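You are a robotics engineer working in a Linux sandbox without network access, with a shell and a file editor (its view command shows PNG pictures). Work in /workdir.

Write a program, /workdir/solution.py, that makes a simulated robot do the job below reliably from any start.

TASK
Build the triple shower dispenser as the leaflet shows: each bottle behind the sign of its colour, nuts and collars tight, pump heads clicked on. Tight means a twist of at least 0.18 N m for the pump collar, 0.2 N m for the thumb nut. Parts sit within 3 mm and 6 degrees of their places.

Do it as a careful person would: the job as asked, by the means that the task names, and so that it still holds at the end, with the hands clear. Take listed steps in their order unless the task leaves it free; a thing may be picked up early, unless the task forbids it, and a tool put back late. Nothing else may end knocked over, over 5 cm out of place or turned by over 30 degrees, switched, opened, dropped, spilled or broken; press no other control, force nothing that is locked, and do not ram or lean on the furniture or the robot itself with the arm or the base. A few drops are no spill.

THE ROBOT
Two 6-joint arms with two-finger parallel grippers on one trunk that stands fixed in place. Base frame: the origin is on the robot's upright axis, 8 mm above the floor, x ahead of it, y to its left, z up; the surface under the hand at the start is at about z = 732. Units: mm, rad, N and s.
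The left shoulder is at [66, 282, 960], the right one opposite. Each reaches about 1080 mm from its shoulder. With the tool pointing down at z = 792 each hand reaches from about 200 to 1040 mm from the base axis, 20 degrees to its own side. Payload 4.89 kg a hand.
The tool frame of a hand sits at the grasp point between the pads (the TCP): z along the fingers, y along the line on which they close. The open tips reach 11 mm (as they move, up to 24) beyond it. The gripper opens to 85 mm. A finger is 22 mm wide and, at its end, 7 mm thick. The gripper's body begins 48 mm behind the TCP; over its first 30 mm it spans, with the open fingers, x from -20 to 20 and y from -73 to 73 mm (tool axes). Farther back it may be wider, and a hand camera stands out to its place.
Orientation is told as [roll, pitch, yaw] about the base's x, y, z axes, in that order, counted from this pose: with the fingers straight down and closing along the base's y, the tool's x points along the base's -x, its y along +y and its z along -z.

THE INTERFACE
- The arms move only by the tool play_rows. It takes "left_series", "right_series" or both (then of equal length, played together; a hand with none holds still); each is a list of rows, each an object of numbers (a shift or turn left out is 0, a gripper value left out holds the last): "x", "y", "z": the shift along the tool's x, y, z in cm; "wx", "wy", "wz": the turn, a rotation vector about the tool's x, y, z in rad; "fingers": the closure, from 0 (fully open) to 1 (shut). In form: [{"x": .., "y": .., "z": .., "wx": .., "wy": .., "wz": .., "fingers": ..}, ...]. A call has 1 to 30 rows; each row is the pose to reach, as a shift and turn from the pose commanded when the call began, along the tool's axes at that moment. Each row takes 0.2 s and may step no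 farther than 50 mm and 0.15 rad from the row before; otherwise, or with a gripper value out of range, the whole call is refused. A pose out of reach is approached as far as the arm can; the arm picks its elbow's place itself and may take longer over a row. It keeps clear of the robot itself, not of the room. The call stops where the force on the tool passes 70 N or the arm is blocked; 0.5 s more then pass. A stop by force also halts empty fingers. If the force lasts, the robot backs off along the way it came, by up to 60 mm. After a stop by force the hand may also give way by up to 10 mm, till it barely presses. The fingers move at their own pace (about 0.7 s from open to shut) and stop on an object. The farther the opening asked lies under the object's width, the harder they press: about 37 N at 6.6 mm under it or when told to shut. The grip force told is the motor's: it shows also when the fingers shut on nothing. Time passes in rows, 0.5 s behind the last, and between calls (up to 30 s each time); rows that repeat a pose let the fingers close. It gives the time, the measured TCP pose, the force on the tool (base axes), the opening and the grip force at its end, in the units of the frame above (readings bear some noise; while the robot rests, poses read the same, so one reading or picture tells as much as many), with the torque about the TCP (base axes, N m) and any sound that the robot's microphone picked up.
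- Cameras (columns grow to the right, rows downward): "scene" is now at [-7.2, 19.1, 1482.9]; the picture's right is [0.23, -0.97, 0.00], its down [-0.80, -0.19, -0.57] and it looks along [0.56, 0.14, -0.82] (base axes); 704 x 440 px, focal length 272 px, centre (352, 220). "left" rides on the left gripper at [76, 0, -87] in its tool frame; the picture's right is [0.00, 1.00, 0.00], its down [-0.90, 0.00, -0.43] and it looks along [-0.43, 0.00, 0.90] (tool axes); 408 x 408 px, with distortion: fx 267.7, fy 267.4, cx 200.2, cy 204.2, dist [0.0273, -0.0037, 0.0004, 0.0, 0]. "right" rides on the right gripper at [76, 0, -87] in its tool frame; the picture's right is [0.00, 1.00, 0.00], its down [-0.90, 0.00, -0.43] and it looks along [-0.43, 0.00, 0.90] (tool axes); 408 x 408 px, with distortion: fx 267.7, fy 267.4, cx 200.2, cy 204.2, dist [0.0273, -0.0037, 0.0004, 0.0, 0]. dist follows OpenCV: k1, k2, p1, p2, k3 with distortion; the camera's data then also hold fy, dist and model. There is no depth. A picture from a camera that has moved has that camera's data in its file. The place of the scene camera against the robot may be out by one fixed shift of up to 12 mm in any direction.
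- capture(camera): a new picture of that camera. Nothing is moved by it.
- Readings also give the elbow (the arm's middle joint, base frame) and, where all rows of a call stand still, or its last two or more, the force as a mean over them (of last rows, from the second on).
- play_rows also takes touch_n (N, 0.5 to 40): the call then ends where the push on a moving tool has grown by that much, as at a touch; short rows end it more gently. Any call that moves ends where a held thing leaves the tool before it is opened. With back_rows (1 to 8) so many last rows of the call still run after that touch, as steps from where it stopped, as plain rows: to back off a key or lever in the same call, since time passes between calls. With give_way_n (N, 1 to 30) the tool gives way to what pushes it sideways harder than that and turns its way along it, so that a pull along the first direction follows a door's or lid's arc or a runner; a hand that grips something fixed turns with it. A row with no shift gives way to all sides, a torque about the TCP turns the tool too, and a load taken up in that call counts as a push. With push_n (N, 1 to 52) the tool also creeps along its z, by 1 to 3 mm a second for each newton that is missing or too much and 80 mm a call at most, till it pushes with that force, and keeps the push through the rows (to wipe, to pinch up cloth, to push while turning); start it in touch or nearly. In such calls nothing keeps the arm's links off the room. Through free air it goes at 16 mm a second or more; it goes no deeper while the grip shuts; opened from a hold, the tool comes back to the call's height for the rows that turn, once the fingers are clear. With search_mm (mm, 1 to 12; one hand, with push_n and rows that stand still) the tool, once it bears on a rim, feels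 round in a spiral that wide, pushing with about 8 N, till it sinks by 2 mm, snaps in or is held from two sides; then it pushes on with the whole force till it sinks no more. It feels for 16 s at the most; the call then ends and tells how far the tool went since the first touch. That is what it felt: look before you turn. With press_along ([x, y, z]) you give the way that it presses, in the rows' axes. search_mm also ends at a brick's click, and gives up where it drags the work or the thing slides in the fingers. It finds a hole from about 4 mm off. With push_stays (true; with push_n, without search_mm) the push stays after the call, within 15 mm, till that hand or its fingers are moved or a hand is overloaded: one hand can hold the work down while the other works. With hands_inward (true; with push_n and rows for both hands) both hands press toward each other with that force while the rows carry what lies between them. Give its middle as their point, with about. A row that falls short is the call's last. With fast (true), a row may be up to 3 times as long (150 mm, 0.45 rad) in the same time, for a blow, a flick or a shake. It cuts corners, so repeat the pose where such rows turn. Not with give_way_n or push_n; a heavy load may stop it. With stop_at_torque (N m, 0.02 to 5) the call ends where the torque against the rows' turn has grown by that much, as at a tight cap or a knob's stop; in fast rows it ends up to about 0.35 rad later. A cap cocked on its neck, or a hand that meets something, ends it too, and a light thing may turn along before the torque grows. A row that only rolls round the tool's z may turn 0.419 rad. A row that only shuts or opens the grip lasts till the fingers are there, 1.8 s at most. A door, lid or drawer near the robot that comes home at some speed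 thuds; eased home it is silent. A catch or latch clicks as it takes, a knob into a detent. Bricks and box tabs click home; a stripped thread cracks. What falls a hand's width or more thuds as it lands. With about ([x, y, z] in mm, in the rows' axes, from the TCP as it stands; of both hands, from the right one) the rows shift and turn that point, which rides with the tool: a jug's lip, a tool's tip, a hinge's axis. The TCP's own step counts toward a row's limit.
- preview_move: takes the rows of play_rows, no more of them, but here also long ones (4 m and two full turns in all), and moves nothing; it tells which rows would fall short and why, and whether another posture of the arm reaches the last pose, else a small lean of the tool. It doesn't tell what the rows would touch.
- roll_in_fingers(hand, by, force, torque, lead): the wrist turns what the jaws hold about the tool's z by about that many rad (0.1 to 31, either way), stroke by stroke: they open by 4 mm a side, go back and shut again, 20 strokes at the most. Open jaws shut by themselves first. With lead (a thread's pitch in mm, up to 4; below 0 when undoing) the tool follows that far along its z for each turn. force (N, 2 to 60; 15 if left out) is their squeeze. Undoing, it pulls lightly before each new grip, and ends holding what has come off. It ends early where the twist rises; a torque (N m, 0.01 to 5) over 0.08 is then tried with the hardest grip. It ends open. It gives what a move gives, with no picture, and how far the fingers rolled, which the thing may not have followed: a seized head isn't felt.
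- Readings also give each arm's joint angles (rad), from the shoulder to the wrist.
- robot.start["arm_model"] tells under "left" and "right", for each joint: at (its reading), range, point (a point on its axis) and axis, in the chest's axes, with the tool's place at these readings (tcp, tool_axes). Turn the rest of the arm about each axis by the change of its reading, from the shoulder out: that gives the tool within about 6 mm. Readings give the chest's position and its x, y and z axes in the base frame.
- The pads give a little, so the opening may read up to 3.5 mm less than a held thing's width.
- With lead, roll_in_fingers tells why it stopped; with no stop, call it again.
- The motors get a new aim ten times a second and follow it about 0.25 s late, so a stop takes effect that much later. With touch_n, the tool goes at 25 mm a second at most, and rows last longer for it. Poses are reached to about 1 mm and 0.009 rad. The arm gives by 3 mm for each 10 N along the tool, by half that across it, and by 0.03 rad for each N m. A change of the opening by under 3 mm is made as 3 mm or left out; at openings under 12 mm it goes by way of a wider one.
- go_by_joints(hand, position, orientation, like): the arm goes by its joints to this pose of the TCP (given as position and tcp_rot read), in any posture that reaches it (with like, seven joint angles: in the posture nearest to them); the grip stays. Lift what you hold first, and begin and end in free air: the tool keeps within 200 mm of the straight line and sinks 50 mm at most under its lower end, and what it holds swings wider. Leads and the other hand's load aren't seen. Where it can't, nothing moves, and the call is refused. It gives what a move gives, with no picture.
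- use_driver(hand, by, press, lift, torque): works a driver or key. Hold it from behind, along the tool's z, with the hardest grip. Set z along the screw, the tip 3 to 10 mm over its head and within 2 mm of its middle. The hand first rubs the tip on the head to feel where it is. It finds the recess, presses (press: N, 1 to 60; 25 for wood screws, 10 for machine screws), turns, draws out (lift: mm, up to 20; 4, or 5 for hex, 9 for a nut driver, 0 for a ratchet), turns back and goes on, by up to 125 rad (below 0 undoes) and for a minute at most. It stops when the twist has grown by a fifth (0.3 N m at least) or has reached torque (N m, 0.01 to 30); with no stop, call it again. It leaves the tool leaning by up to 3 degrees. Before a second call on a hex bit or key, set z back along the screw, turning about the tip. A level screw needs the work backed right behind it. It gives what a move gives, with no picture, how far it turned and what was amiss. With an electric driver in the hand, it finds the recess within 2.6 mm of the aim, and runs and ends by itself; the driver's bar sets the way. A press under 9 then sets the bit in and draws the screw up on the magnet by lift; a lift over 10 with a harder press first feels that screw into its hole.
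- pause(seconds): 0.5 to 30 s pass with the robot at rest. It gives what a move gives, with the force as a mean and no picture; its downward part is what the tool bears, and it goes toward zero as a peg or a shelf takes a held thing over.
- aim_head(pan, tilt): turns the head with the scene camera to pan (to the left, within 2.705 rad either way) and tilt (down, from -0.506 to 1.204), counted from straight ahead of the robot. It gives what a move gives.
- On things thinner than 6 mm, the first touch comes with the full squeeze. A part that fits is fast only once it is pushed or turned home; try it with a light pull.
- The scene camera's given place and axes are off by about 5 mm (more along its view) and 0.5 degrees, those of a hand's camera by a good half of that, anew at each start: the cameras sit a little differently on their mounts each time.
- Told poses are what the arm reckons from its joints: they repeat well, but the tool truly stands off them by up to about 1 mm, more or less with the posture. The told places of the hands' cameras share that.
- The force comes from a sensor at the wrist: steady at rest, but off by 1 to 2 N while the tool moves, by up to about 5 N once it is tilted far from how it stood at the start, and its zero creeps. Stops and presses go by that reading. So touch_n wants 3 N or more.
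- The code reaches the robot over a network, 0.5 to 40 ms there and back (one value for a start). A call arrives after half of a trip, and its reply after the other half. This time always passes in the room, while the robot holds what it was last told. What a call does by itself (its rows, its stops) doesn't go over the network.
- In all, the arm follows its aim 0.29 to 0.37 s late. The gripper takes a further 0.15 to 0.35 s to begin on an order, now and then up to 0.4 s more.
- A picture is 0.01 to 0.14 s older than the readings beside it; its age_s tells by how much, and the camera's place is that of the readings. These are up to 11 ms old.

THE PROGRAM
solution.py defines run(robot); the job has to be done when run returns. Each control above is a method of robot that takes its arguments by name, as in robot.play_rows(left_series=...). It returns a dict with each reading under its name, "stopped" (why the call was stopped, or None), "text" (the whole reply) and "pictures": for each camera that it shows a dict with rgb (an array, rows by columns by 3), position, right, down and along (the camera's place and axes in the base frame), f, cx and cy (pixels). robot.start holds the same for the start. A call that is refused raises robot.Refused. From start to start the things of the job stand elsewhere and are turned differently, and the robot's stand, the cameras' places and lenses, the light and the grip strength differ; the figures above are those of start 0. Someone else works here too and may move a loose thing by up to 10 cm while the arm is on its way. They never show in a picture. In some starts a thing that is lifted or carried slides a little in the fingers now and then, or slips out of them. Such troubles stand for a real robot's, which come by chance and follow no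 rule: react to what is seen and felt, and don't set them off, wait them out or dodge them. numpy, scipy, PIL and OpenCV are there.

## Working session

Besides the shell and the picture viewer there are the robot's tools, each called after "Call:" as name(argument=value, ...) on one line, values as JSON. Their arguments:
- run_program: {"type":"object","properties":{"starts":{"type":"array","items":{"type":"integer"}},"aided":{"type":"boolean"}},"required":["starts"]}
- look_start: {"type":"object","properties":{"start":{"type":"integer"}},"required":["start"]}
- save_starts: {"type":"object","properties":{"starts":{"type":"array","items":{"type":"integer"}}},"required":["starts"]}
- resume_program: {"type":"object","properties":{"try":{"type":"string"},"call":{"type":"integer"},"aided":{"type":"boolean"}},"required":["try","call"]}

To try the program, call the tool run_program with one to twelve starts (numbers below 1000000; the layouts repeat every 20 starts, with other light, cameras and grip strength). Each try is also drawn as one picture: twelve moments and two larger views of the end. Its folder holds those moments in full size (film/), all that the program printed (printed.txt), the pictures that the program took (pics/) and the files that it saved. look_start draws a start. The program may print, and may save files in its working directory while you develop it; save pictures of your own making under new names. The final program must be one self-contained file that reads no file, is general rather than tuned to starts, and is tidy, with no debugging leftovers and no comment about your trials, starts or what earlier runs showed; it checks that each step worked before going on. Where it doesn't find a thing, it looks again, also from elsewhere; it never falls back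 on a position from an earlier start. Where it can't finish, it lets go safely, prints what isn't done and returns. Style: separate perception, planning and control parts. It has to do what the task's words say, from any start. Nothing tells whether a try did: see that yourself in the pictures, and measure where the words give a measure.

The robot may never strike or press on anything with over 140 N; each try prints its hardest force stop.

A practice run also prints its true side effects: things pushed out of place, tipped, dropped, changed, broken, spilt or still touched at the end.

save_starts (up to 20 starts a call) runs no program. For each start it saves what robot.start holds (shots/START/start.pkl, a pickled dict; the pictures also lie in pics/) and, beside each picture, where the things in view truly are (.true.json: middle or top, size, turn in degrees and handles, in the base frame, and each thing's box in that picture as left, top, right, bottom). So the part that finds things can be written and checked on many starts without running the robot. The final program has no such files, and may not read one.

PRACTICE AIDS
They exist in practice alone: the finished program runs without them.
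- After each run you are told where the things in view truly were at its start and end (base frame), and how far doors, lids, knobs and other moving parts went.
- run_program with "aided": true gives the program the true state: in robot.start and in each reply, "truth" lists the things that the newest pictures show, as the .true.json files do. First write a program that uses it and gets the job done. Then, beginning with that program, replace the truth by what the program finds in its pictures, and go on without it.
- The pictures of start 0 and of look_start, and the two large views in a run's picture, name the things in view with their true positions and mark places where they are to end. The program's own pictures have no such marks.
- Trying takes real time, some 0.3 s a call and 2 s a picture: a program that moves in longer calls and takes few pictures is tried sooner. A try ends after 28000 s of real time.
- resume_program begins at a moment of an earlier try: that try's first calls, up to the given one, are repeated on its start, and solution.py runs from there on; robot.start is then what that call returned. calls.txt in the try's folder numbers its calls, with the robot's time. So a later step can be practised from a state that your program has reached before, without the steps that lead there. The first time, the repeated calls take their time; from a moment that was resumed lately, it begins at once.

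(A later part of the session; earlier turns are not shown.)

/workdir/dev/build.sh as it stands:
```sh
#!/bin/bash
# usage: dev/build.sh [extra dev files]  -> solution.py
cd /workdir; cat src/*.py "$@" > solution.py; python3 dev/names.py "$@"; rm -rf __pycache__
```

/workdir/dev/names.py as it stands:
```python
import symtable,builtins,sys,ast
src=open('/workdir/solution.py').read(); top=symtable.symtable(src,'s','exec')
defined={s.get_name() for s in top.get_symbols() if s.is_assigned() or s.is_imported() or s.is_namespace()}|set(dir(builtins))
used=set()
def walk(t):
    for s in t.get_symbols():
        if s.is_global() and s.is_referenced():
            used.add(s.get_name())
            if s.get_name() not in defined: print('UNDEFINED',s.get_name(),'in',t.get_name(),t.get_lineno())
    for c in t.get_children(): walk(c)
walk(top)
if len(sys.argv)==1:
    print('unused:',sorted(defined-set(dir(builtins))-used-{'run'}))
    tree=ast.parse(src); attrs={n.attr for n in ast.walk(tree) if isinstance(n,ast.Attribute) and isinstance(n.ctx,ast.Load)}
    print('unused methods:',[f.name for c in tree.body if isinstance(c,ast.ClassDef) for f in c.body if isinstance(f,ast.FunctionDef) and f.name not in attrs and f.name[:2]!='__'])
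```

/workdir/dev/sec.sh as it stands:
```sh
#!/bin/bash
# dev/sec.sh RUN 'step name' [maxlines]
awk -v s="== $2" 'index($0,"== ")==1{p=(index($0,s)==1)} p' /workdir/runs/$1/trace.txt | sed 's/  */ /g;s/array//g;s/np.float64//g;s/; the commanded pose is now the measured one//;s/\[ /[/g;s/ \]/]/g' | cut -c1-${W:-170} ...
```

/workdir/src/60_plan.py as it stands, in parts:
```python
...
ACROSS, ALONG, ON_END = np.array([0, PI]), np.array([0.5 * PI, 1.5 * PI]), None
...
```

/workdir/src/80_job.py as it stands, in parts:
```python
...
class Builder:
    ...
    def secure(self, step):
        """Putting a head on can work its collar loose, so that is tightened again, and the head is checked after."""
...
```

```bash
cd /workdir && dev/build.sh dev/hook.py; awk 'length>120' src/*.py
cat dev/sum.sh dev/heads.py
```

```text
#!/bin/bash
# dev/sum.sh RUNPREFIX : troubles per run
for d in /workdir/runs/$1*; do echo "## $(basename $d) $(grep END $d/trace.txt)"; grep -E '^  > ' $d/trace.txt | cut -c5-${W:-90} | uniq -c | sed 's/  */ /g;s/ 1 / /;s/the //g' | tr '\n' ';' | cut -c1-${N:-900}; echo; done
import glob,re,sys
for d in sorted(sum((glob.glob(f'/workdir/runs/{p}*') for p in sys.argv[1:]),[])):
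    o=''; on=False
    for l in open(d+'/trace.txt'):
        if l.startswith('=='): on='head' in l; o+=' |'*on
        if not on: continue
        if 'pick' in l: o+=' T'+re.search(r'tilt (\d+)',l)[1]
        if 'lower' in l: o+=' l'+re.search(r'\[(.*?)\]',l)[1].split()[2]
        if 'push' in l: o+=' %s:%s'%(re.search(r'\((\d+)',l)[1],re.search(r'\} \[(.*?)\]',l)[1].split()[2].lstrip('-'))
        if 'snap' in l: o+=' *'
    print(d[14:],o[:230])
```

Call:
run_program(starts=[238,239,240,243,244,246,254,257,265])

```text
start 238: the program ran to its end; ended at 2144 s after 1008 calls; force stops 0; side effects: none; picture: runs/060_start238/film.png
truly, at the start (base frame, mm): dispenser stand middle [519.0, 82.0, 796.0], turned -121.0 degrees; drip tray middle [413.0, 407.0, 741.0], turned -91.0 degrees; square bottle middle [501.0, 389.0, 793.0], turned -65.0 degrees; shampoo sign middle [310.0, 253.0, 752.0], turned -89.0 degrees; pump insert middle [551.0, -149.0, 811.0], turned -86.0 degrees; square bottle middle [587.0, 476.0, 793.0], turned -74.0 degrees; conditioner sign middle [306.0, 397.0, 752.0], turned -89.0 degrees; pump insert middle [555.0, -207.0, 811.0], turned -86.0 degrees; square bottle middle [591.0, 320.0, 793.0], turned -108.0 degrees; body wash sign middle [308.0, 325.0, 752.0], turned -89.0 degrees; pump insert middle [559.0, -265.0, 811.0], turned -86.0 degrees; locking bar middle [304.0, 48.0, 746.0], turned -89.0 degrees; pump collar middle [468.0, -149.0, 740.0], turned 93.0 degrees; pump head middle [369.0, -194.0, 753.0], turned -87.0 degrees; pump collar middle [446.0, -212.0, 740.0], turned -87.0 degrees; pump head middle [372.0, -248.0, 753.0], turned -87.0 degrees
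truly, at the end (base frame, mm): dispenser stand middle [519.0, 82.0, 796.0], turned -121.0 degrees; drip tray middle [497.0, 97.0, 752.0], turned -121.0 degrees; square bottle middle [586.0, 124.0, 804.0], turned -122.0 degrees; shampoo sign middle [499.0, 176.0, 756.0], turned -121.0 degrees; pump insert middle [514.0, 4.0, 831.0], turned -74.0 degrees; square bottle middle [550.0, 64.0, 804.0], turned -121.0 degrees; conditioner sign middle [464.0, 116.0, 756.0], turned -121.0 degrees; pump insert middle [586.0, 124.0, 831.0], turned -63.0 degrees; square bottle middle [515.0, 4.0, 804.0], turned -121.0 degrees; body wash sign middle [427.0, 56.0, 756.0], turned -121.0 degrees; pump insert middle [550.0, 64.0, 831.0], turned -61.0 degrees; locking bar middle [551.0, 64.0, 842.0], turned 59.0 degrees; pump collar middle [550.0, 64.0, 862.0], turned 24.0 degrees; pump head middle [495.0, 15.0, 902.0], turned -121.0 degrees; pump collar middle [586.0, 124.0, 862.0], turned -157.0 degrees; pump head middle [567.0, 136.0, 902.0], turned -122.0 degrees
The dispenser is built.

start 239: the program ran to its end; ended at 2039 s after 999 calls; force stops 0; side effects: none; picture: runs/060_start239/film.png
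truly, at the start (base frame, mm): dispenser stand middle [559.0, 5.0, 799.0], turned 174.0 degrees; drip tray middle [618.0, 517.0, 748.0], turned 28.0 degrees; square bottle middle [490.0, 355.0, 796.0], turned -126.0 degrees; shampoo sign middle [363.0, 244.0, 757.0], turned -85.0 degrees; pump insert middle [598.0, -188.0, 813.0], turned -85.0 degrees; square bottle middle [654.0, 291.0, 796.0], turned -109.0 degrees; conditioner sign middle [351.0, 379.0, 757.0], turned -85.0 degrees; pump insert middle [603.0, -243.0, 813.0], turned -85.0 degrees; square bottle middle [603.0, 203.0, 796.0], turned -59.0 degrees; body wash sign middle [357.0, 312.0, 757.0], turned -85.0 degrees; pump insert middle [608.0, -297.0, 813.0], turned -85.0 degrees; locking bar middle [347.0, -16.0, 755.0], turned -95.0 degrees; pump collar middle [509.0, -160.0, 746.0], turned 117.0 degrees; pump head middle [425.0, -248.0, 760.0], turned 95.0 degrees; pump collar middle [516.0, -273.0, 746.0], turned 95.0 degrees; pump head middle [410.0, -314.0, 760.0], turned -80.0 degrees
truly, at the end (base frame, mm): dispenser stand middle [559.0, 5.0, 799.0], turned 174.0 degrees; drip tray middle [562.0, 30.0, 757.0], turned -6.0 degrees; square bottle middle [621.0, -35.0, 806.0], turned 175.0 degrees; shampoo sign middle [631.0, 60.0, 761.0], turned 174.0 degrees; pump insert middle [621.0, -35.0, 832.0], turned -65.0 degrees; square bottle middle [556.0, -29.0, 806.0], turned -95.0 degrees; conditioner sign middle [565.0, 66.0, 761.0], turned 174.0 degrees; pump insert middle [556.0, -29.0, 832.0], turned -64.0 degrees; square bottle middle [491.0, -22.0, 806.0], turned -96.0 degrees; body wash sign middle [500.0, 72.0, 761.0], turned 174.0 degrees; pump insert middle [491.0, -23.0, 832.0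], turned -66.0 degrees; locking bar middle [555.0, -29.0, 843.0], turned 174.0 degrees; pump collar middle [491.0, -22.0, 861.0], turned 40.0 degrees; pump head middle [493.0, -3.0, 899.0], turned 174.0 degrees; pump collar middle [556.0, -29.0, 861.0], turned 23.0 degrees; pump head middle [624.0, -15.0, 899.0], turned 173.0 degrees
The dispenser is built.

start 240: the program ran to its end; ended at 2157 s after 1051 calls; force stops 0; side effects: none; picture: runs/060_start240/film.png
truly, at the start (base frame, mm): dispenser stand middle [545.0, 126.0, 792.0], turned 162.0 degrees; drip tray middle [338.0, 440.0, 742.0], turned -88.0 degrees; square bottle middle [610.0, 404.0, 789.0], turned -111.0 degrees; shampoo sign middle [481.0, 322.0, 752.0], turned -69.0 degrees; pump insert middle [594.0, -42.0, 805.0], turned -105.0 degrees; square bottle middle [580.0, 483.0, 789.0], turned -97.0 degrees; conditioner sign middle [434.0, 444.0, 752.0], turned -69.0 degrees; pump insert middle [581.0, -93.0, 805.0], turned -105.0 degrees; square bottle middle [606.0, 275.0, 789.0], turned -100.0 degrees; body wash sign middle [458.0, 383.0, 752.0], turned -69.0 degrees; pump insert middle [567.0, -145.0, 805.0], turned -105.0 degrees; locking bar middle [320.0, 138.0, 750.0], turned -97.0 degrees; pump collar middle [395.0, -4.0, 740.0], turned 82.0 degrees; pump head middle [410.0, -170.0, 754.0], turned -104.0 degrees; pump collar middle [492.0, -81.0, 740.0], turned 50.0 degrees; pump head middle [397.0, -226.0, 754.0], turned -104.0 degrees
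truly, at the end (base frame, mm): dispenser stand middle [545.0, 127.0, 792.0], turned 162.0 degrees; drip tray middle [554.0, 150.0, 752.0], turned -18.0 degrees; square bottle middle [596.0, 76.0, 799.0], turned -107.0 degrees; shampoo sign middle [624.0, 164.0, 755.0], turned 162.0 degrees; pump insert middle [595.0, 76.0, 824.0], turned -92.0 degrees; square bottle middle [535.0, 95.0, 799.0], turned -108.0 degrees; conditioner sign middle [564.0, 184.0, 755.0], turned 162.0 degrees; pump insert middle [475.0, 115.0, 824.0], turned -93.0 degrees; square bottle middle [475.0, 115.0, 799.0], turned 162.0 degrees; body wash sign middle [503.0, 203.0, 755.0], turned 162.0 degrees; pump insert middle [536.0, 96.0, 824.0], turned -78.0 degrees; locking bar middle [536.0, 95.0, 834.0], turned -18.0 degrees; pump collar middle [535.0, 95.0, 852.0], turned -151.0 degrees; pump head middle [482.0, 134.0, 888.0], turned 161.0 degrees; pump collar middle [596.0, 76.0, 852.0], turned 163.0 degrees; pump head middle [601.0, 95.0, 888.0], turned 163.0 degrees
The dispenser is built.

start 243: the program ran to its end; ended at 1907 s after 974 calls; force stops 0; side effects: none; picture: runs/060_start243/film.png
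truly, at the start (base frame, mm): dispenser stand middle [552.0, 89.0, 799.0], turned -79.0 degrees; drip tray middle [487.0, 350.0, 750.0], turned -86.0 degrees; square bottle middle [615.0, 410.0, 796.0], turned 109.0 degrees; shampoo sign middle [361.0, 325.0, 760.0], turned -114.0 degrees; pump insert middle [663.0, -145.0, 812.0], turned -88.0 degrees; square bottle middle [668.0, 505.0, 796.0], turned -95.0 degrees; conditioner sign middle [413.0, 442.0, 760.0], turned -114.0 degrees; pump insert middle [665.0, -196.0, 812.0], turned -88.0 degrees; square bottle middle [599.0, 320.0, 796.0], turned -73.0 degrees; body wash sign middle [387.0, 384.0, 760.0], turned -114.0 degrees; pump insert middle [666.0, -248.0, 812.0], turned -88.0 degrees; locking bar middle [351.0, 140.0, 757.0], turned -82.0 degrees; pump collar middle [585.0, -149.0, 749.0], turned 78.0 degrees; pump head middle [420.0, -131.0, 762.0], turned -91.0 degrees; pump collar middle [565.0, -220.0, 749.0], turned -83.0 degrees; pump head middle [419.0, -188.0, 762.0], turned -91.0 degrees
truly, at the end (base frame, mm): dispenser stand middle [552.0, 89.0, 799.0], turned -79.0 degrees; drip tray middle [528.0, 85.0, 760.0], turned 101.0 degrees; square bottle middle [571.0, 156.0, 806.0], turned 101.0 degrees; shampoo sign middle [483.0, 140.0, 763.0], turned -79.0 degrees; pump insert middle [595.0, 35.0, 830.0], turned -80.0 degrees; square bottle middle [583.0, 96.0, 806.0], turned -169.0 degrees; conditioner sign middle [494.0, 78.0, 763.0], turned -79.0 degrees; pump insert middle [583.0, 96.0, 830.0], turned -49.0 degrees; square bottle middle [595.0, 35.0, 806.0], turned -79.0 degrees; body wash sign middle [506.0, 18.0, 763.0], turned -79.0 degrees; pump insert middle [571.0, 156.0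, 830.0], turned -39.0 degrees; locking bar middle [583.0, 95.0, 840.0], turned -79.0 degrees; pump collar middle [595.0, 35.0, 858.0], turned 130.0 degrees; pump head middle [576.0, 31.0, 893.0], turned -79.0 degrees; pump collar middle [571.0, 156.0, 858.0], turned -11.0 degrees; pump head middle [552.0, 153.0, 893.0], turned -79.0 degrees
The dispenser is built.

start 244: the program ran to its end; ended at 2269 s after 1002 calls; force stops 0; side effects: none; picture: runs/060_start244/film.png
truly, at the start (base frame, mm): dispenser stand middle [577.0, -3.0, 795.0], turned -92.0 degrees; drip tray middle [624.0, 549.0, 745.0], turned 6.0 degrees; square bottle middle [509.0, 283.0, 792.0], turned -124.0 degrees; shampoo sign middle [402.0, 255.0, 755.0], turned -91.0 degrees; pump insert middle [627.0, -234.0, 808.0], turned -93.0 degrees; square bottle middle [615.0, 412.0, 792.0], turned -109.0 degrees; conditioner sign middle [405.0, 384.0, 755.0], turned -91.0 degrees; pump insert middle [625.0, -286.0, 808.0], turned -93.0 degrees; square bottle middle [619.0, 214.0, 792.0], turned -85.0 degrees; body wash sign middle [404.0, 319.0, 755.0], turned -91.0 degrees; pump insert middle [622.0, -339.0, 808.0], turned -93.0 degrees; locking bar middle [371.0, 71.0, 753.0], turned -88.0 degrees; pump collar middle [440.0, -90.0, 744.0], turned 68.0 degrees; pump head middle [435.0, -223.0, 756.0], turned -98.0 degrees; pump collar middle [515.0, -198.0, 744.0], turned 61.0 degrees; pump head middle [427.0, -279.0, 756.0], turned -98.0 degrees
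truly, at the end (base frame, mm): dispenser stand middle [577.0, -3.0, 795.0], turned -92.0 degrees; drip tray middle [553.0, -2.0, 755.0], turned -92.0 degrees; square bottle middle [611.0, 59.0, 801.0], turned 178.0 degrees; shampoo sign middle [520.0, 62.0, 758.0], turned -92.0 degrees; pump insert middle [627.0, -234.0, 808.0], turned -93.0 degrees; square bottle middle [610.0, -4.0, 801.0], turned 178.0 degrees; conditioner sign middle [518.0, -1.0, 758.0], turned -92.0 degrees; pump insert middle [625.0, -286.0, 808.0], turned -93.0 degrees; square bottle middle [608.0, -67.0, 801.0], turned -92.0 degrees; body wash sign middle [516.0, -64.0, 758.0], turned -92.0 degrees; pump insert middle [622.0, -339.0, 808.0], turned -93.0 degrees; locking bar middle [464.0, 37.0, 738.0], turned -100.0 degrees; pump collar middle [297.0, -105.0, 744.0], turned -31.0 degrees; pump head middle [435.0, -223.0, 756.0], turned -98.0 degrees; pump collar middle [515.0, -198.0, 744.0], turned 61.0 degrees; pump head middle [427.0, -279.0, 756.0], turned -98.0 degrees
Stopped: the bar could not be put in place. Not done: bar, left nut, r

start 246: the program ran to its end; ended at 2163 s after 1012 calls; force stops 0; side effects: none; picture: runs/060_start246/film.png
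truly, at the start (base frame, mm): dispenser stand middle [530.0, 32.0, 798.0], turned -98.0 degrees; drip tray middle [400.0, 257.0, 747.0], turned 88.0 degrees; square bottle middle [534.0, 307.0, 795.0], turned 58.0 degrees; shampoo sign middle [292.0, 215.0, 757.0], turned -108.0 degrees; pump insert middle [566.0, -172.0, 811.0], turned -81.0 degrees; square bottle middle [577.0, 401.0, 795.0], turned -62.0 degrees; conditioner sign middle [334.0, 342.0, 757.0], turned -108.0 degrees; pump insert middle [575.0, -225.0, 811.0], turned -81.0 degrees; square bottle middle [521.0, 228.0, 795.0], turned -82.0 degrees; body wash sign middle [313.0, 278.0, 757.0], turned -108.0 degrees; pump insert middle [584.0, -278.0, 811.0], turned -81.0 degrees; locking bar middle [368.0, -21.0, 754.0], turned -90.0 degrees; pump collar middle [450.0, -185.0, 745.0], turned -27.0 degrees; pump head middle [354.0, -204.0, 758.0], turned -46.0 degrees; pump collar middle [469.0, -241.0, 745.0], turned 84.0 degrees; pump head middle [359.0, -268.0, 758.0], turned -89.0 degrees
truly, at the end (base frame, mm): dispenser stand middle [530.0, 32.0, 798.0], turned -98.0 degrees; drip tray middle [504.0, 35.0, 757.0], turned 82.0 degrees; square bottle middle [572.0, 91.0, 805.0], turned -7.0 degrees; shampoo sign middle [479.0, 104.0, 760.0], turned -98.0 degrees; pump insert middle [572.0, 91.0, 830.0], turned -54.0 degrees; square bottle middle [563.0, 27.0, 805.0], turned -98.0 degrees; conditioner sign middle [470.0, 41.0, 760.0], turned -98.0 degrees; pump insert middle [563.0, 27.0, 830.0], turned -54.0 degrees; square bottle middle [554.0, -38.0, 805.0], turned -98.0 degrees; body wash sign middle [461.0, -24.0, 760.0], turned -98.0 degrees; pump insert middle [554.0, -38.0, 830.0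], turned -53.0 degrees; locking bar middle [563.0, 27.0, 840.0], turned -98.0 degrees; pump collar middle [572.0, 91.0, 859.0], turned -55.0 degrees; pump head middle [552.0, 94.0, 896.0], turned -98.0 degrees; pump collar middle [554.0, -38.0, 859.0], turned 56.0 degrees; pump head middle [543.0, 31.0, 896.0], turned -99.0 degrees
The dispenser is built.

start 254: the program ran to its end; ended at 2137 s after 1010 calls; force stops 0; side effects: none; picture: runs/060_start254/film.png
truly, at the start (base frame, mm): dispenser stand middle [573.0, -68.0, 793.0], turned -98.0 degrees; drip tray middle [487.0, 374.0, 741.0], turned -20.0 degrees; square bottle middle [555.0, 221.0, 790.0], turned -126.0 degrees; shampoo sign middle [456.0, 149.0, 751.0], turned -92.0 degrees; pump insert middle [560.0, -346.0, 807.0], turned -95.0 degrees; square bottle middle [647.0, 205.0, 790.0], turned -104.0 degrees; conditioner sign middle [461.0, 283.0, 751.0], turned -92.0 degrees; pump insert middle [555.0, -401.0, 807.0], turned -95.0 degrees; square bottle middle [706.0, 107.0, 790.0], turned -108.0 degrees; body wash sign middle [459.0, 216.0, 751.0], turned -92.0 degrees; pump insert middle [550.0, -455.0, 807.0], turned -95.0 degrees; locking bar middle [378.0, -31.0, 748.0], turned -80.0 degrees; pump collar middle [604.0, -279.0, 740.0], turned -35.0 degrees; pump head middle [394.0, -245.0, 753.0], turned 141.0 degrees; pump collar middle [505.0, -269.0, 740.0], turned 60.0 degrees; pump head middle [389.0, -325.0, 753.0], turned -89.0 degrees
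truly, at the end (base frame, mm): dispenser stand middle [573.0, -69.0, 793.0], turned -98.0 degrees; drip tray middle [548.0, -66.0, 751.0], turned -98.0 degrees; square bottle middle [616.0, -8.0, 800.0], turned 172.0 degrees; shampoo sign middle [522.0, 4.0, 755.0], turned -98.0 degrees; pump insert middle [597.0, -138.0, 825.0], turned -69.0 degrees; square bottle middle [606.0, -73.0, 800.0], turned -98.0 degrees; conditioner sign middle [512.0, -60.0, 755.0], turned -98.0 degrees; pump insert middle [616.0, -8.0, 825.0], turned -52.0 degrees; square bottle middle [597.0, -138.0, 800.0], turned -98.0 degrees; body wash sign middle [504.0, -125.0, 755.0], turned -98.0 degrees; pump insert middle [607.0, -74.0, 825.0], turned -52.0 degrees; locking bar middle [606.0, -74.0, 836.0], turned -98.0 degrees; pump collar middle [606.0, -73.0, 855.0], turned -177.0 degrees; pump head middle [595.0, -5.0, 891.0], turned -99.0 degrees; pump collar middle [616.0, -8.0, 855.0], turned -79.0 degrees; pump head middle [586.0, -71.0, 891.0], turned -98.0 degrees
The dispenser is built.

start 257: the program ran to its end; ended at 2225 s after 1079 calls; force stops 0; side effects: none; picture: runs/060_start257/film.png
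truly, at the start (base frame, mm): dispenser stand middle [643.0, 57.0, 791.0], turned 48.0 degrees; drip tray middle [463.0, 387.0, 743.0], turned 90.0 degrees; square bottle middle [817.0, 261.0, 788.0], turned -117.0 degrees; shampoo sign middle [556.0, 263.0, 752.0], turned -118.0 degrees; pump insert middle [677.0, -218.0, 804.0], turned -81.0 degrees; square bottle middle [675.0, 464.0, 788.0], turned -98.0 degrees; conditioner sign middle [616.0, 374.0, 752.0], turned -118.0 degrees; pump insert middle [685.0, -269.0, 804.0], turned -81.0 degrees; square bottle middle [741.0, 280.0, 788.0], turned -97.0 degrees; body wash sign middle [586.0, 319.0, 752.0], turned -118.0 degrees; pump insert middle [693.0, -319.0, 804.0], turned -81.0 degrees; locking bar middle [438.0, 83.0, 750.0], turned -99.0 degrees; pump collar middle [560.0, -111.0, 741.0], turned 85.0 degrees; pump head middle [478.0, -138.0, 755.0], turned -175.0 degrees; pump collar middle [606.0, -154.0, 741.0], turned 63.0 degrees; pump head middle [488.0, -230.0, 755.0], turned -81.0 degrees
truly, at the end (base frame, mm): dispenser stand middle [643.0, 57.0, 791.0], turned 48.0 degrees; drip tray middle [661.0, 41.0, 752.0], turned 48.0 degrees; square bottle middle [579.0, 33.0, 798.0], turned -133.0 degrees; shampoo sign middle [644.0, -27.0, 756.0], turned 48.0 degrees; pump insert middle [620.0, 79.0, 822.0], turned -57.0 degrees; square bottle middle [620.0, 79.0, 798.0], turned -132.0 degrees; conditioner sign middle [686.0, 19.0, 756.0], turned 48.0 degrees; pump insert middle [661.0, 124.0, 822.0], turned -48.0 degrees; square bottle middle [661.0, 125.0, 798.0], turned -132.0 degrees; body wash sign middle [727.0, 64.0, 756.0], turned 48.0 degrees; pump insert middle [578.0, 33.0, 822.0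], turned -43.0 degrees; locking bar middle [620.0, 79.0, 832.0], turned 48.0 degrees; pump collar middle [620.0, 79.0, 849.0], turned 159.0 degrees; pump head middle [676.0, 112.0, 884.0], turned 48.0 degrees; pump collar middle [661.0, 125.0, 849.0], turned 129.0 degrees; pump head middle [593.0, 19.0, 884.0], turned 47.0 degrees
The dispenser is built.

start 265: the program ran to its end; ended at 2431 s after 1162 calls; force stops 0; side effects: none; picture: runs/060_start265/film.png
truly, at the start (base frame, mm): dispenser stand middle [533.0, -72.0, 805.0], turned -5.0 degrees; drip tray middle [455.0, 164.0, 749.0], turned 93.0 degrees; square bottle middle [627.0, 297.0, 802.0], turned -123.0 degrees; shampoo sign middle [376.0, 251.0, 760.0], turned -61.0 degrees; pump insert middle [638.0, -231.0, 820.0], turned -92.0 degrees; square bottle middle [535.0, 429.0, 802.0], turned -85.0 degrees; conditioner sign middle [307.0, 379.0, 760.0], turned -61.0 degrees; pump insert middle [636.0, -290.0, 820.0], turned -92.0 degrees; square bottle middle [591.0, 98.0, 802.0], turned -101.0 degrees; body wash sign middle [342.0, 315.0, 760.0], turned -61.0 degrees; pump insert middle [635.0, -349.0, 820.0], turned -92.0 degrees; locking bar middle [330.0, 15.0, 754.0], turned -97.0 degrees; pump collar middle [552.0, -255.0, 747.0], turned 108.0 degrees; pump head middle [459.0, -159.0, 751.0], turned -85.0 degrees; pump collar middle [515.0, -196.0, 747.0], turned 89.0 degrees; pump head middle [390.0, -282.0, 754.0], turned -90.0 degrees
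truly, at the end (base frame, mm): dispenser stand middle [534.0, -72.0, 805.0], turned -5.0 degrees; drip tray middle [532.0, -100.0, 760.0], turned 175.0 degrees; square bottle middle [466.0, -29.0, 812.0], turned 174.0 degrees; shampoo sign middle [457.0, -132.0, 764.0], turned -5.0 degrees; pump insert middle [608.0, -43.0, 840.0], turned -65.0 degrees; square bottle middle [537.0, -36.0, 812.0], turned -96.0 degrees; conditioner sign middle [528.0, -138.0, 764.0], turned -5.0 degrees; pump insert middle [537.0, -36.0, 840.0], turned -65.0 degrees; square bottle middle [608.0, -42.0, 812.0], turned -95.0 degrees; body wash sign middle [599.0, -145.0, 764.0], turned -5.0 degrees; pump insert middle [467.0, -29.0, 840.0], turned -65.0 degrees; locking bar middle [538.0, -35.0, 852.0], turned 175.0 degrees; pump collar middle [466.0, -29.0, 872.0], turned 11.0 degrees; pump head middle [465.0, -51.0, 912.0], turned -6.0 degrees; pump collar middle [537.0, -36.0, 872.0], turned -12.0 degrees; pump head middle [534.0, -58.0, 912.0], turned -6.0 degrees
The dispenser is built.
```

```bash
cd /workdir; dev/sum.sh 060 | cut -c1-170; grep -h retighten runs/060_*/trace.txt | cut -c5-120
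```

```text
## 060_start238 END t 2144 real 2404 calls 1010
 yellow sign: fingers did not close on yellow sign; The dispenser is built.;

## 060_start239 END t 2039 real 2402 calls 1001
 left nut: nut is not where it was; The dispenser is built.;

## 060_start240 END t 2157 real 2380 calls 1053
 green bottle: green bottle slipped out of fingers; left nut: nut is not where it was; The dispenser is built.;

## 060_start243 END t 1907 real 2205 calls 976
 The dispenser is built.;

## 060_start244 END t 2269 real 4063 calls 1004
 blue sign: no grasp takes blue sign to its place; yellow sign: yellow sign is not where it was; bar: bar slipped out of fingers; 3 bar: no grasp takes bar to its place; 

## 060_start246 END t 2163 real 2418 calls 1014
 The dispenser is built.;

## 060_start254 END t 2136 real 2448 calls 1012
 The dispenser is built.;

## 060_start257 END t 2225 real 2425 calls 1081
 right collar: collar slipped out of fingers; The dispenser is built.;

## 060_start265 END t 2431 real 2647 calls 1164
 The dispenser is built.;

retighten True 2 2 2 0 10 20 34 0
retighten True 1 6 6 5 8 20 32 -5
retighten True 2 2 2 2 8 15 35 -1
retighten True 7 7 7 8 7 12 19 20 19 22 30 33 39 5
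retighten True 5 7 5 5 8 6 18 18 19 21 27 31 36 5
retighten True 9 9 14 11 13 29 47 6
retighten True 3 3 4 2 3 4 24 28 31 35 3
retighten True 5 4 5 4 7 43 1
retighten True 3 4 8 5 8 6 23 41 1
retighten True 2 2 2 1 2 14 44 0
retighten True 2 2 2 2 1 2 17 19 23 25 26 30 1
retighten True 1 1 1 2 5 15 14 19 21 24 29 35 1
retighten True 0 2 1 1 1 2 9 42 0
retighten True 1 2 2 4 11 39 0
retighten True 1 2 0 2 2 4 24 42 -2
retighten True 2 2 2 3 3 4 14 39 0
retighten True 0 1 1 1 1 6 43 -1
retighten True -1 1 -1 1 6 19 34 -2
retighten True 1 1 3 2 14 23 33 -1
retighten True 2 0 1 0 0 9 20 34 1
retighten True 1 2 2 1 2 16 32 1
retighten True 6 4 7 6 6 28 46 3
retighten True -5 -5 -2 -2 -4 19 36 -7
retighten True -5 -4 -5 -5 -1 14 25 -7
```

```bash
cd /workdir && W=140 dev/sec.sh 060_start244 'blue sign' 14; W=150 dev/sec.sh 060_start244 'bar' 200 | grep -v '^ stand\|^ >' | head -70
```

```text
== blue sign view 24 call 105 t 193 real 308
 search blue sign [('0.00', ([287.6, 762.2, 5.2]), 0)]
 search holder [('0.38', ([632.7, 758.3, 0.]), 0)]
 search blue sign [('0.53', ([402.7, 253.9, 5.2]), 0)]
 search blue sign [('0.74', ([512.9, 306.8, 49.9]), 77)]
 !! no grasp takes the blue sign to its place in plan [view 35 call 140] 
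 > blue sign: no grasp takes the blue sign to its place
 stand 0.78 [0.3 0.2 0.] [0. 0. 0.1]
 search blue sign [('0.79', ([402.7, 254.8, 4.4]), 0)]
 pick left at [402.7 254.8 4.4] up 0 cost 0.6 tilt 0 lift 30 
 sight [-0. -0.4 0.] [0. 0. 0.2] like 0.84 0.76
 held 3.6/3.8 t348.3
 stand 0.76 [-0.3 -0.4 0.] [0. 0. -0.1]
 lower [-0.1 -0. 6.3] [-0. -0.1 0.] [0.5 0.2 0.4]
== bar view 99 call 466 t 825 real 805
 pick left at [370.4 71. 14.8] up 0 cost 0.0 tilt 0 lift 30 
 sight [0.5 -0. -0.3] [0. 0. -0.1] like 0.91 0.88
 held 42.1/41.3 t851.6
 ~ t856.7 stopped in row 8 (left hand): the held thing left the tool | heard open 4.0 [503.8 28.5 873.7] [0.6 0.8 0.2]
 !! the bar slipped out of the fingers in play [view 102 call 485] 
 search bar [('0.49', ([524.7, 0.7, 14.8]), 0)]
 search bar [('0.50', ([496.9, 5. , 21.6]), 68)]
 search bar [('0.84', ([533.2, 0.6, 0.]), 0)]
 !! no grasp takes the bar to its place in plan [view 116 call 541] 
 search bar [('0.79', ([530.6, 0.7, 0.]), 0)]
 !! no grasp takes the bar to its place in plan [view 122 call 561] 
 search bar [('0.69', ([530.6, 7.6, 0.]), 0)]
 search bar [('0.68', ([694.6, 28.6, 29.8]), 81)]
 search bar [('0.83', ([534., -4., 0.]), 0)]
 search bar [('0.63', ([696.2, -33.5, 109.3]), 88)]
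 !! no grasp takes the bar to its place in plan [view 136 call 609] 
 search bar [('0.67', ([530.5, 6.8, 0.]), 0)]
 search bar [('0.63', ([529.5, 0.4, 5.]), 9)]
 search bar [('0.76', ([533. , 0.6, 0.]), 0)]
 search bar [('0.77', ([695.6, -11.8, 105.]), 88)]
 pick right at [695.6 -11.8 105.] up 88 cost 4.0 tilt 90 lift 30 RELAY
 !! the bar is not where it was in sight [view 152 call 661] 
 search bar [('0.37', ([612.1, -6.2, 95.]), 0)]
 search bar [('0.52', ([540.1, 37.9, 46.1]), 97)]
 search bar [('0.56', ([695.6, -13.1, 105.1]), 88)]
 search bar [('0.60', ([696.9, -40.5, 102.]), 86)]
 pick right at [695.6 -13.1 105.1] up 88 cost 4.0 tilt 90 lift 30 RELAY
 !! the bar lies otherwise than it seemed in sight [view 168 call 714] 
 search bar [('0.34', ([610.7, -10.3, 98.]), 0)]
 search bar [('0.63', ([700. , -13.9, 22.8]), 89)]
 search bar [('0.85', ([535. , -4.3, 0.]), 0)]
 !! no grasp takes the bar to its place in plan [view 182 call 760] 
 search bar [('0.56', ([529.9, 1.2, 0.]), 0)]
 search bar [('0.67', ([694.7, 18.8, 28.2]), 80)]
 search bar [('0.80', ([530.8, 0.6, 0.]), 0)]
 search bar [('0.75', ([699.9, 2.7, 116.1]), 91)]
 !! no grasp takes the bar to its place in plan [view 196 call 806] 
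 search bar [('0.53', ([677.6, 36.5, 0.9]), 0)]
 search bar [('0.54', ([567.9, 72.4, 142.3]), 90)]
 search bar [('0.86', ([530.3, 0.9, 0.]), 0)]
 !! no grasp takes the bar to its place in plan [view 210 call 852] 
 search bar [('0.71', ([530.3, 4.8, 0.]), 0)]
 search bar [('0.68', ([693.9, 40.3, 29.8]), 80)]
 search bar [('0.86', ([530.8, 0.7, 0.]), 0)]
 search bar [('0.63', ([529.5, -4.4, 8.1]), 16)]
 !! no grasp takes the bar to its place in plan [view 224 call 898] 
 search bar [('0.65', ([473.9, 98.8, 0.]), 0)]
 search bar [('0.66', ([474. , 98.7, -0.2]), 3)]
 search bar [('0.79', ([531.6, 0.6, 0.]), 0)]
 search bar [('0.76', ([701. , -30.2, 103.9]), 91)]
 pick right at [696.3 -30.3 104.7] up 88 cost 4.0 tilt 90 lift 30 RELAY
 !! the bar is not where it was in sight [view 240 call 950] 
 search bar [('0.31', ([612. , -3.3, 95.4]), 0)]
 search bar [('0.42', ([529.8, 20. , 121.8]), 84)]
 search bar [('0.60', ([696.2, -34.1, 102.3]), 88)]
 search bar [('0.61', ([695.8, -18.1, 106.2]), 88)]
 pick right at [696.2 -34.1 104.7] up 88 cost 4.0 tilt 90 lift 30 RELAY
 !! the bar is not where it was in sight [view 256 call 1002] 
 !! the bar could not be put in place in do [view 256 call 1002] 
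END t 2269 real 4063 calls 1004
```

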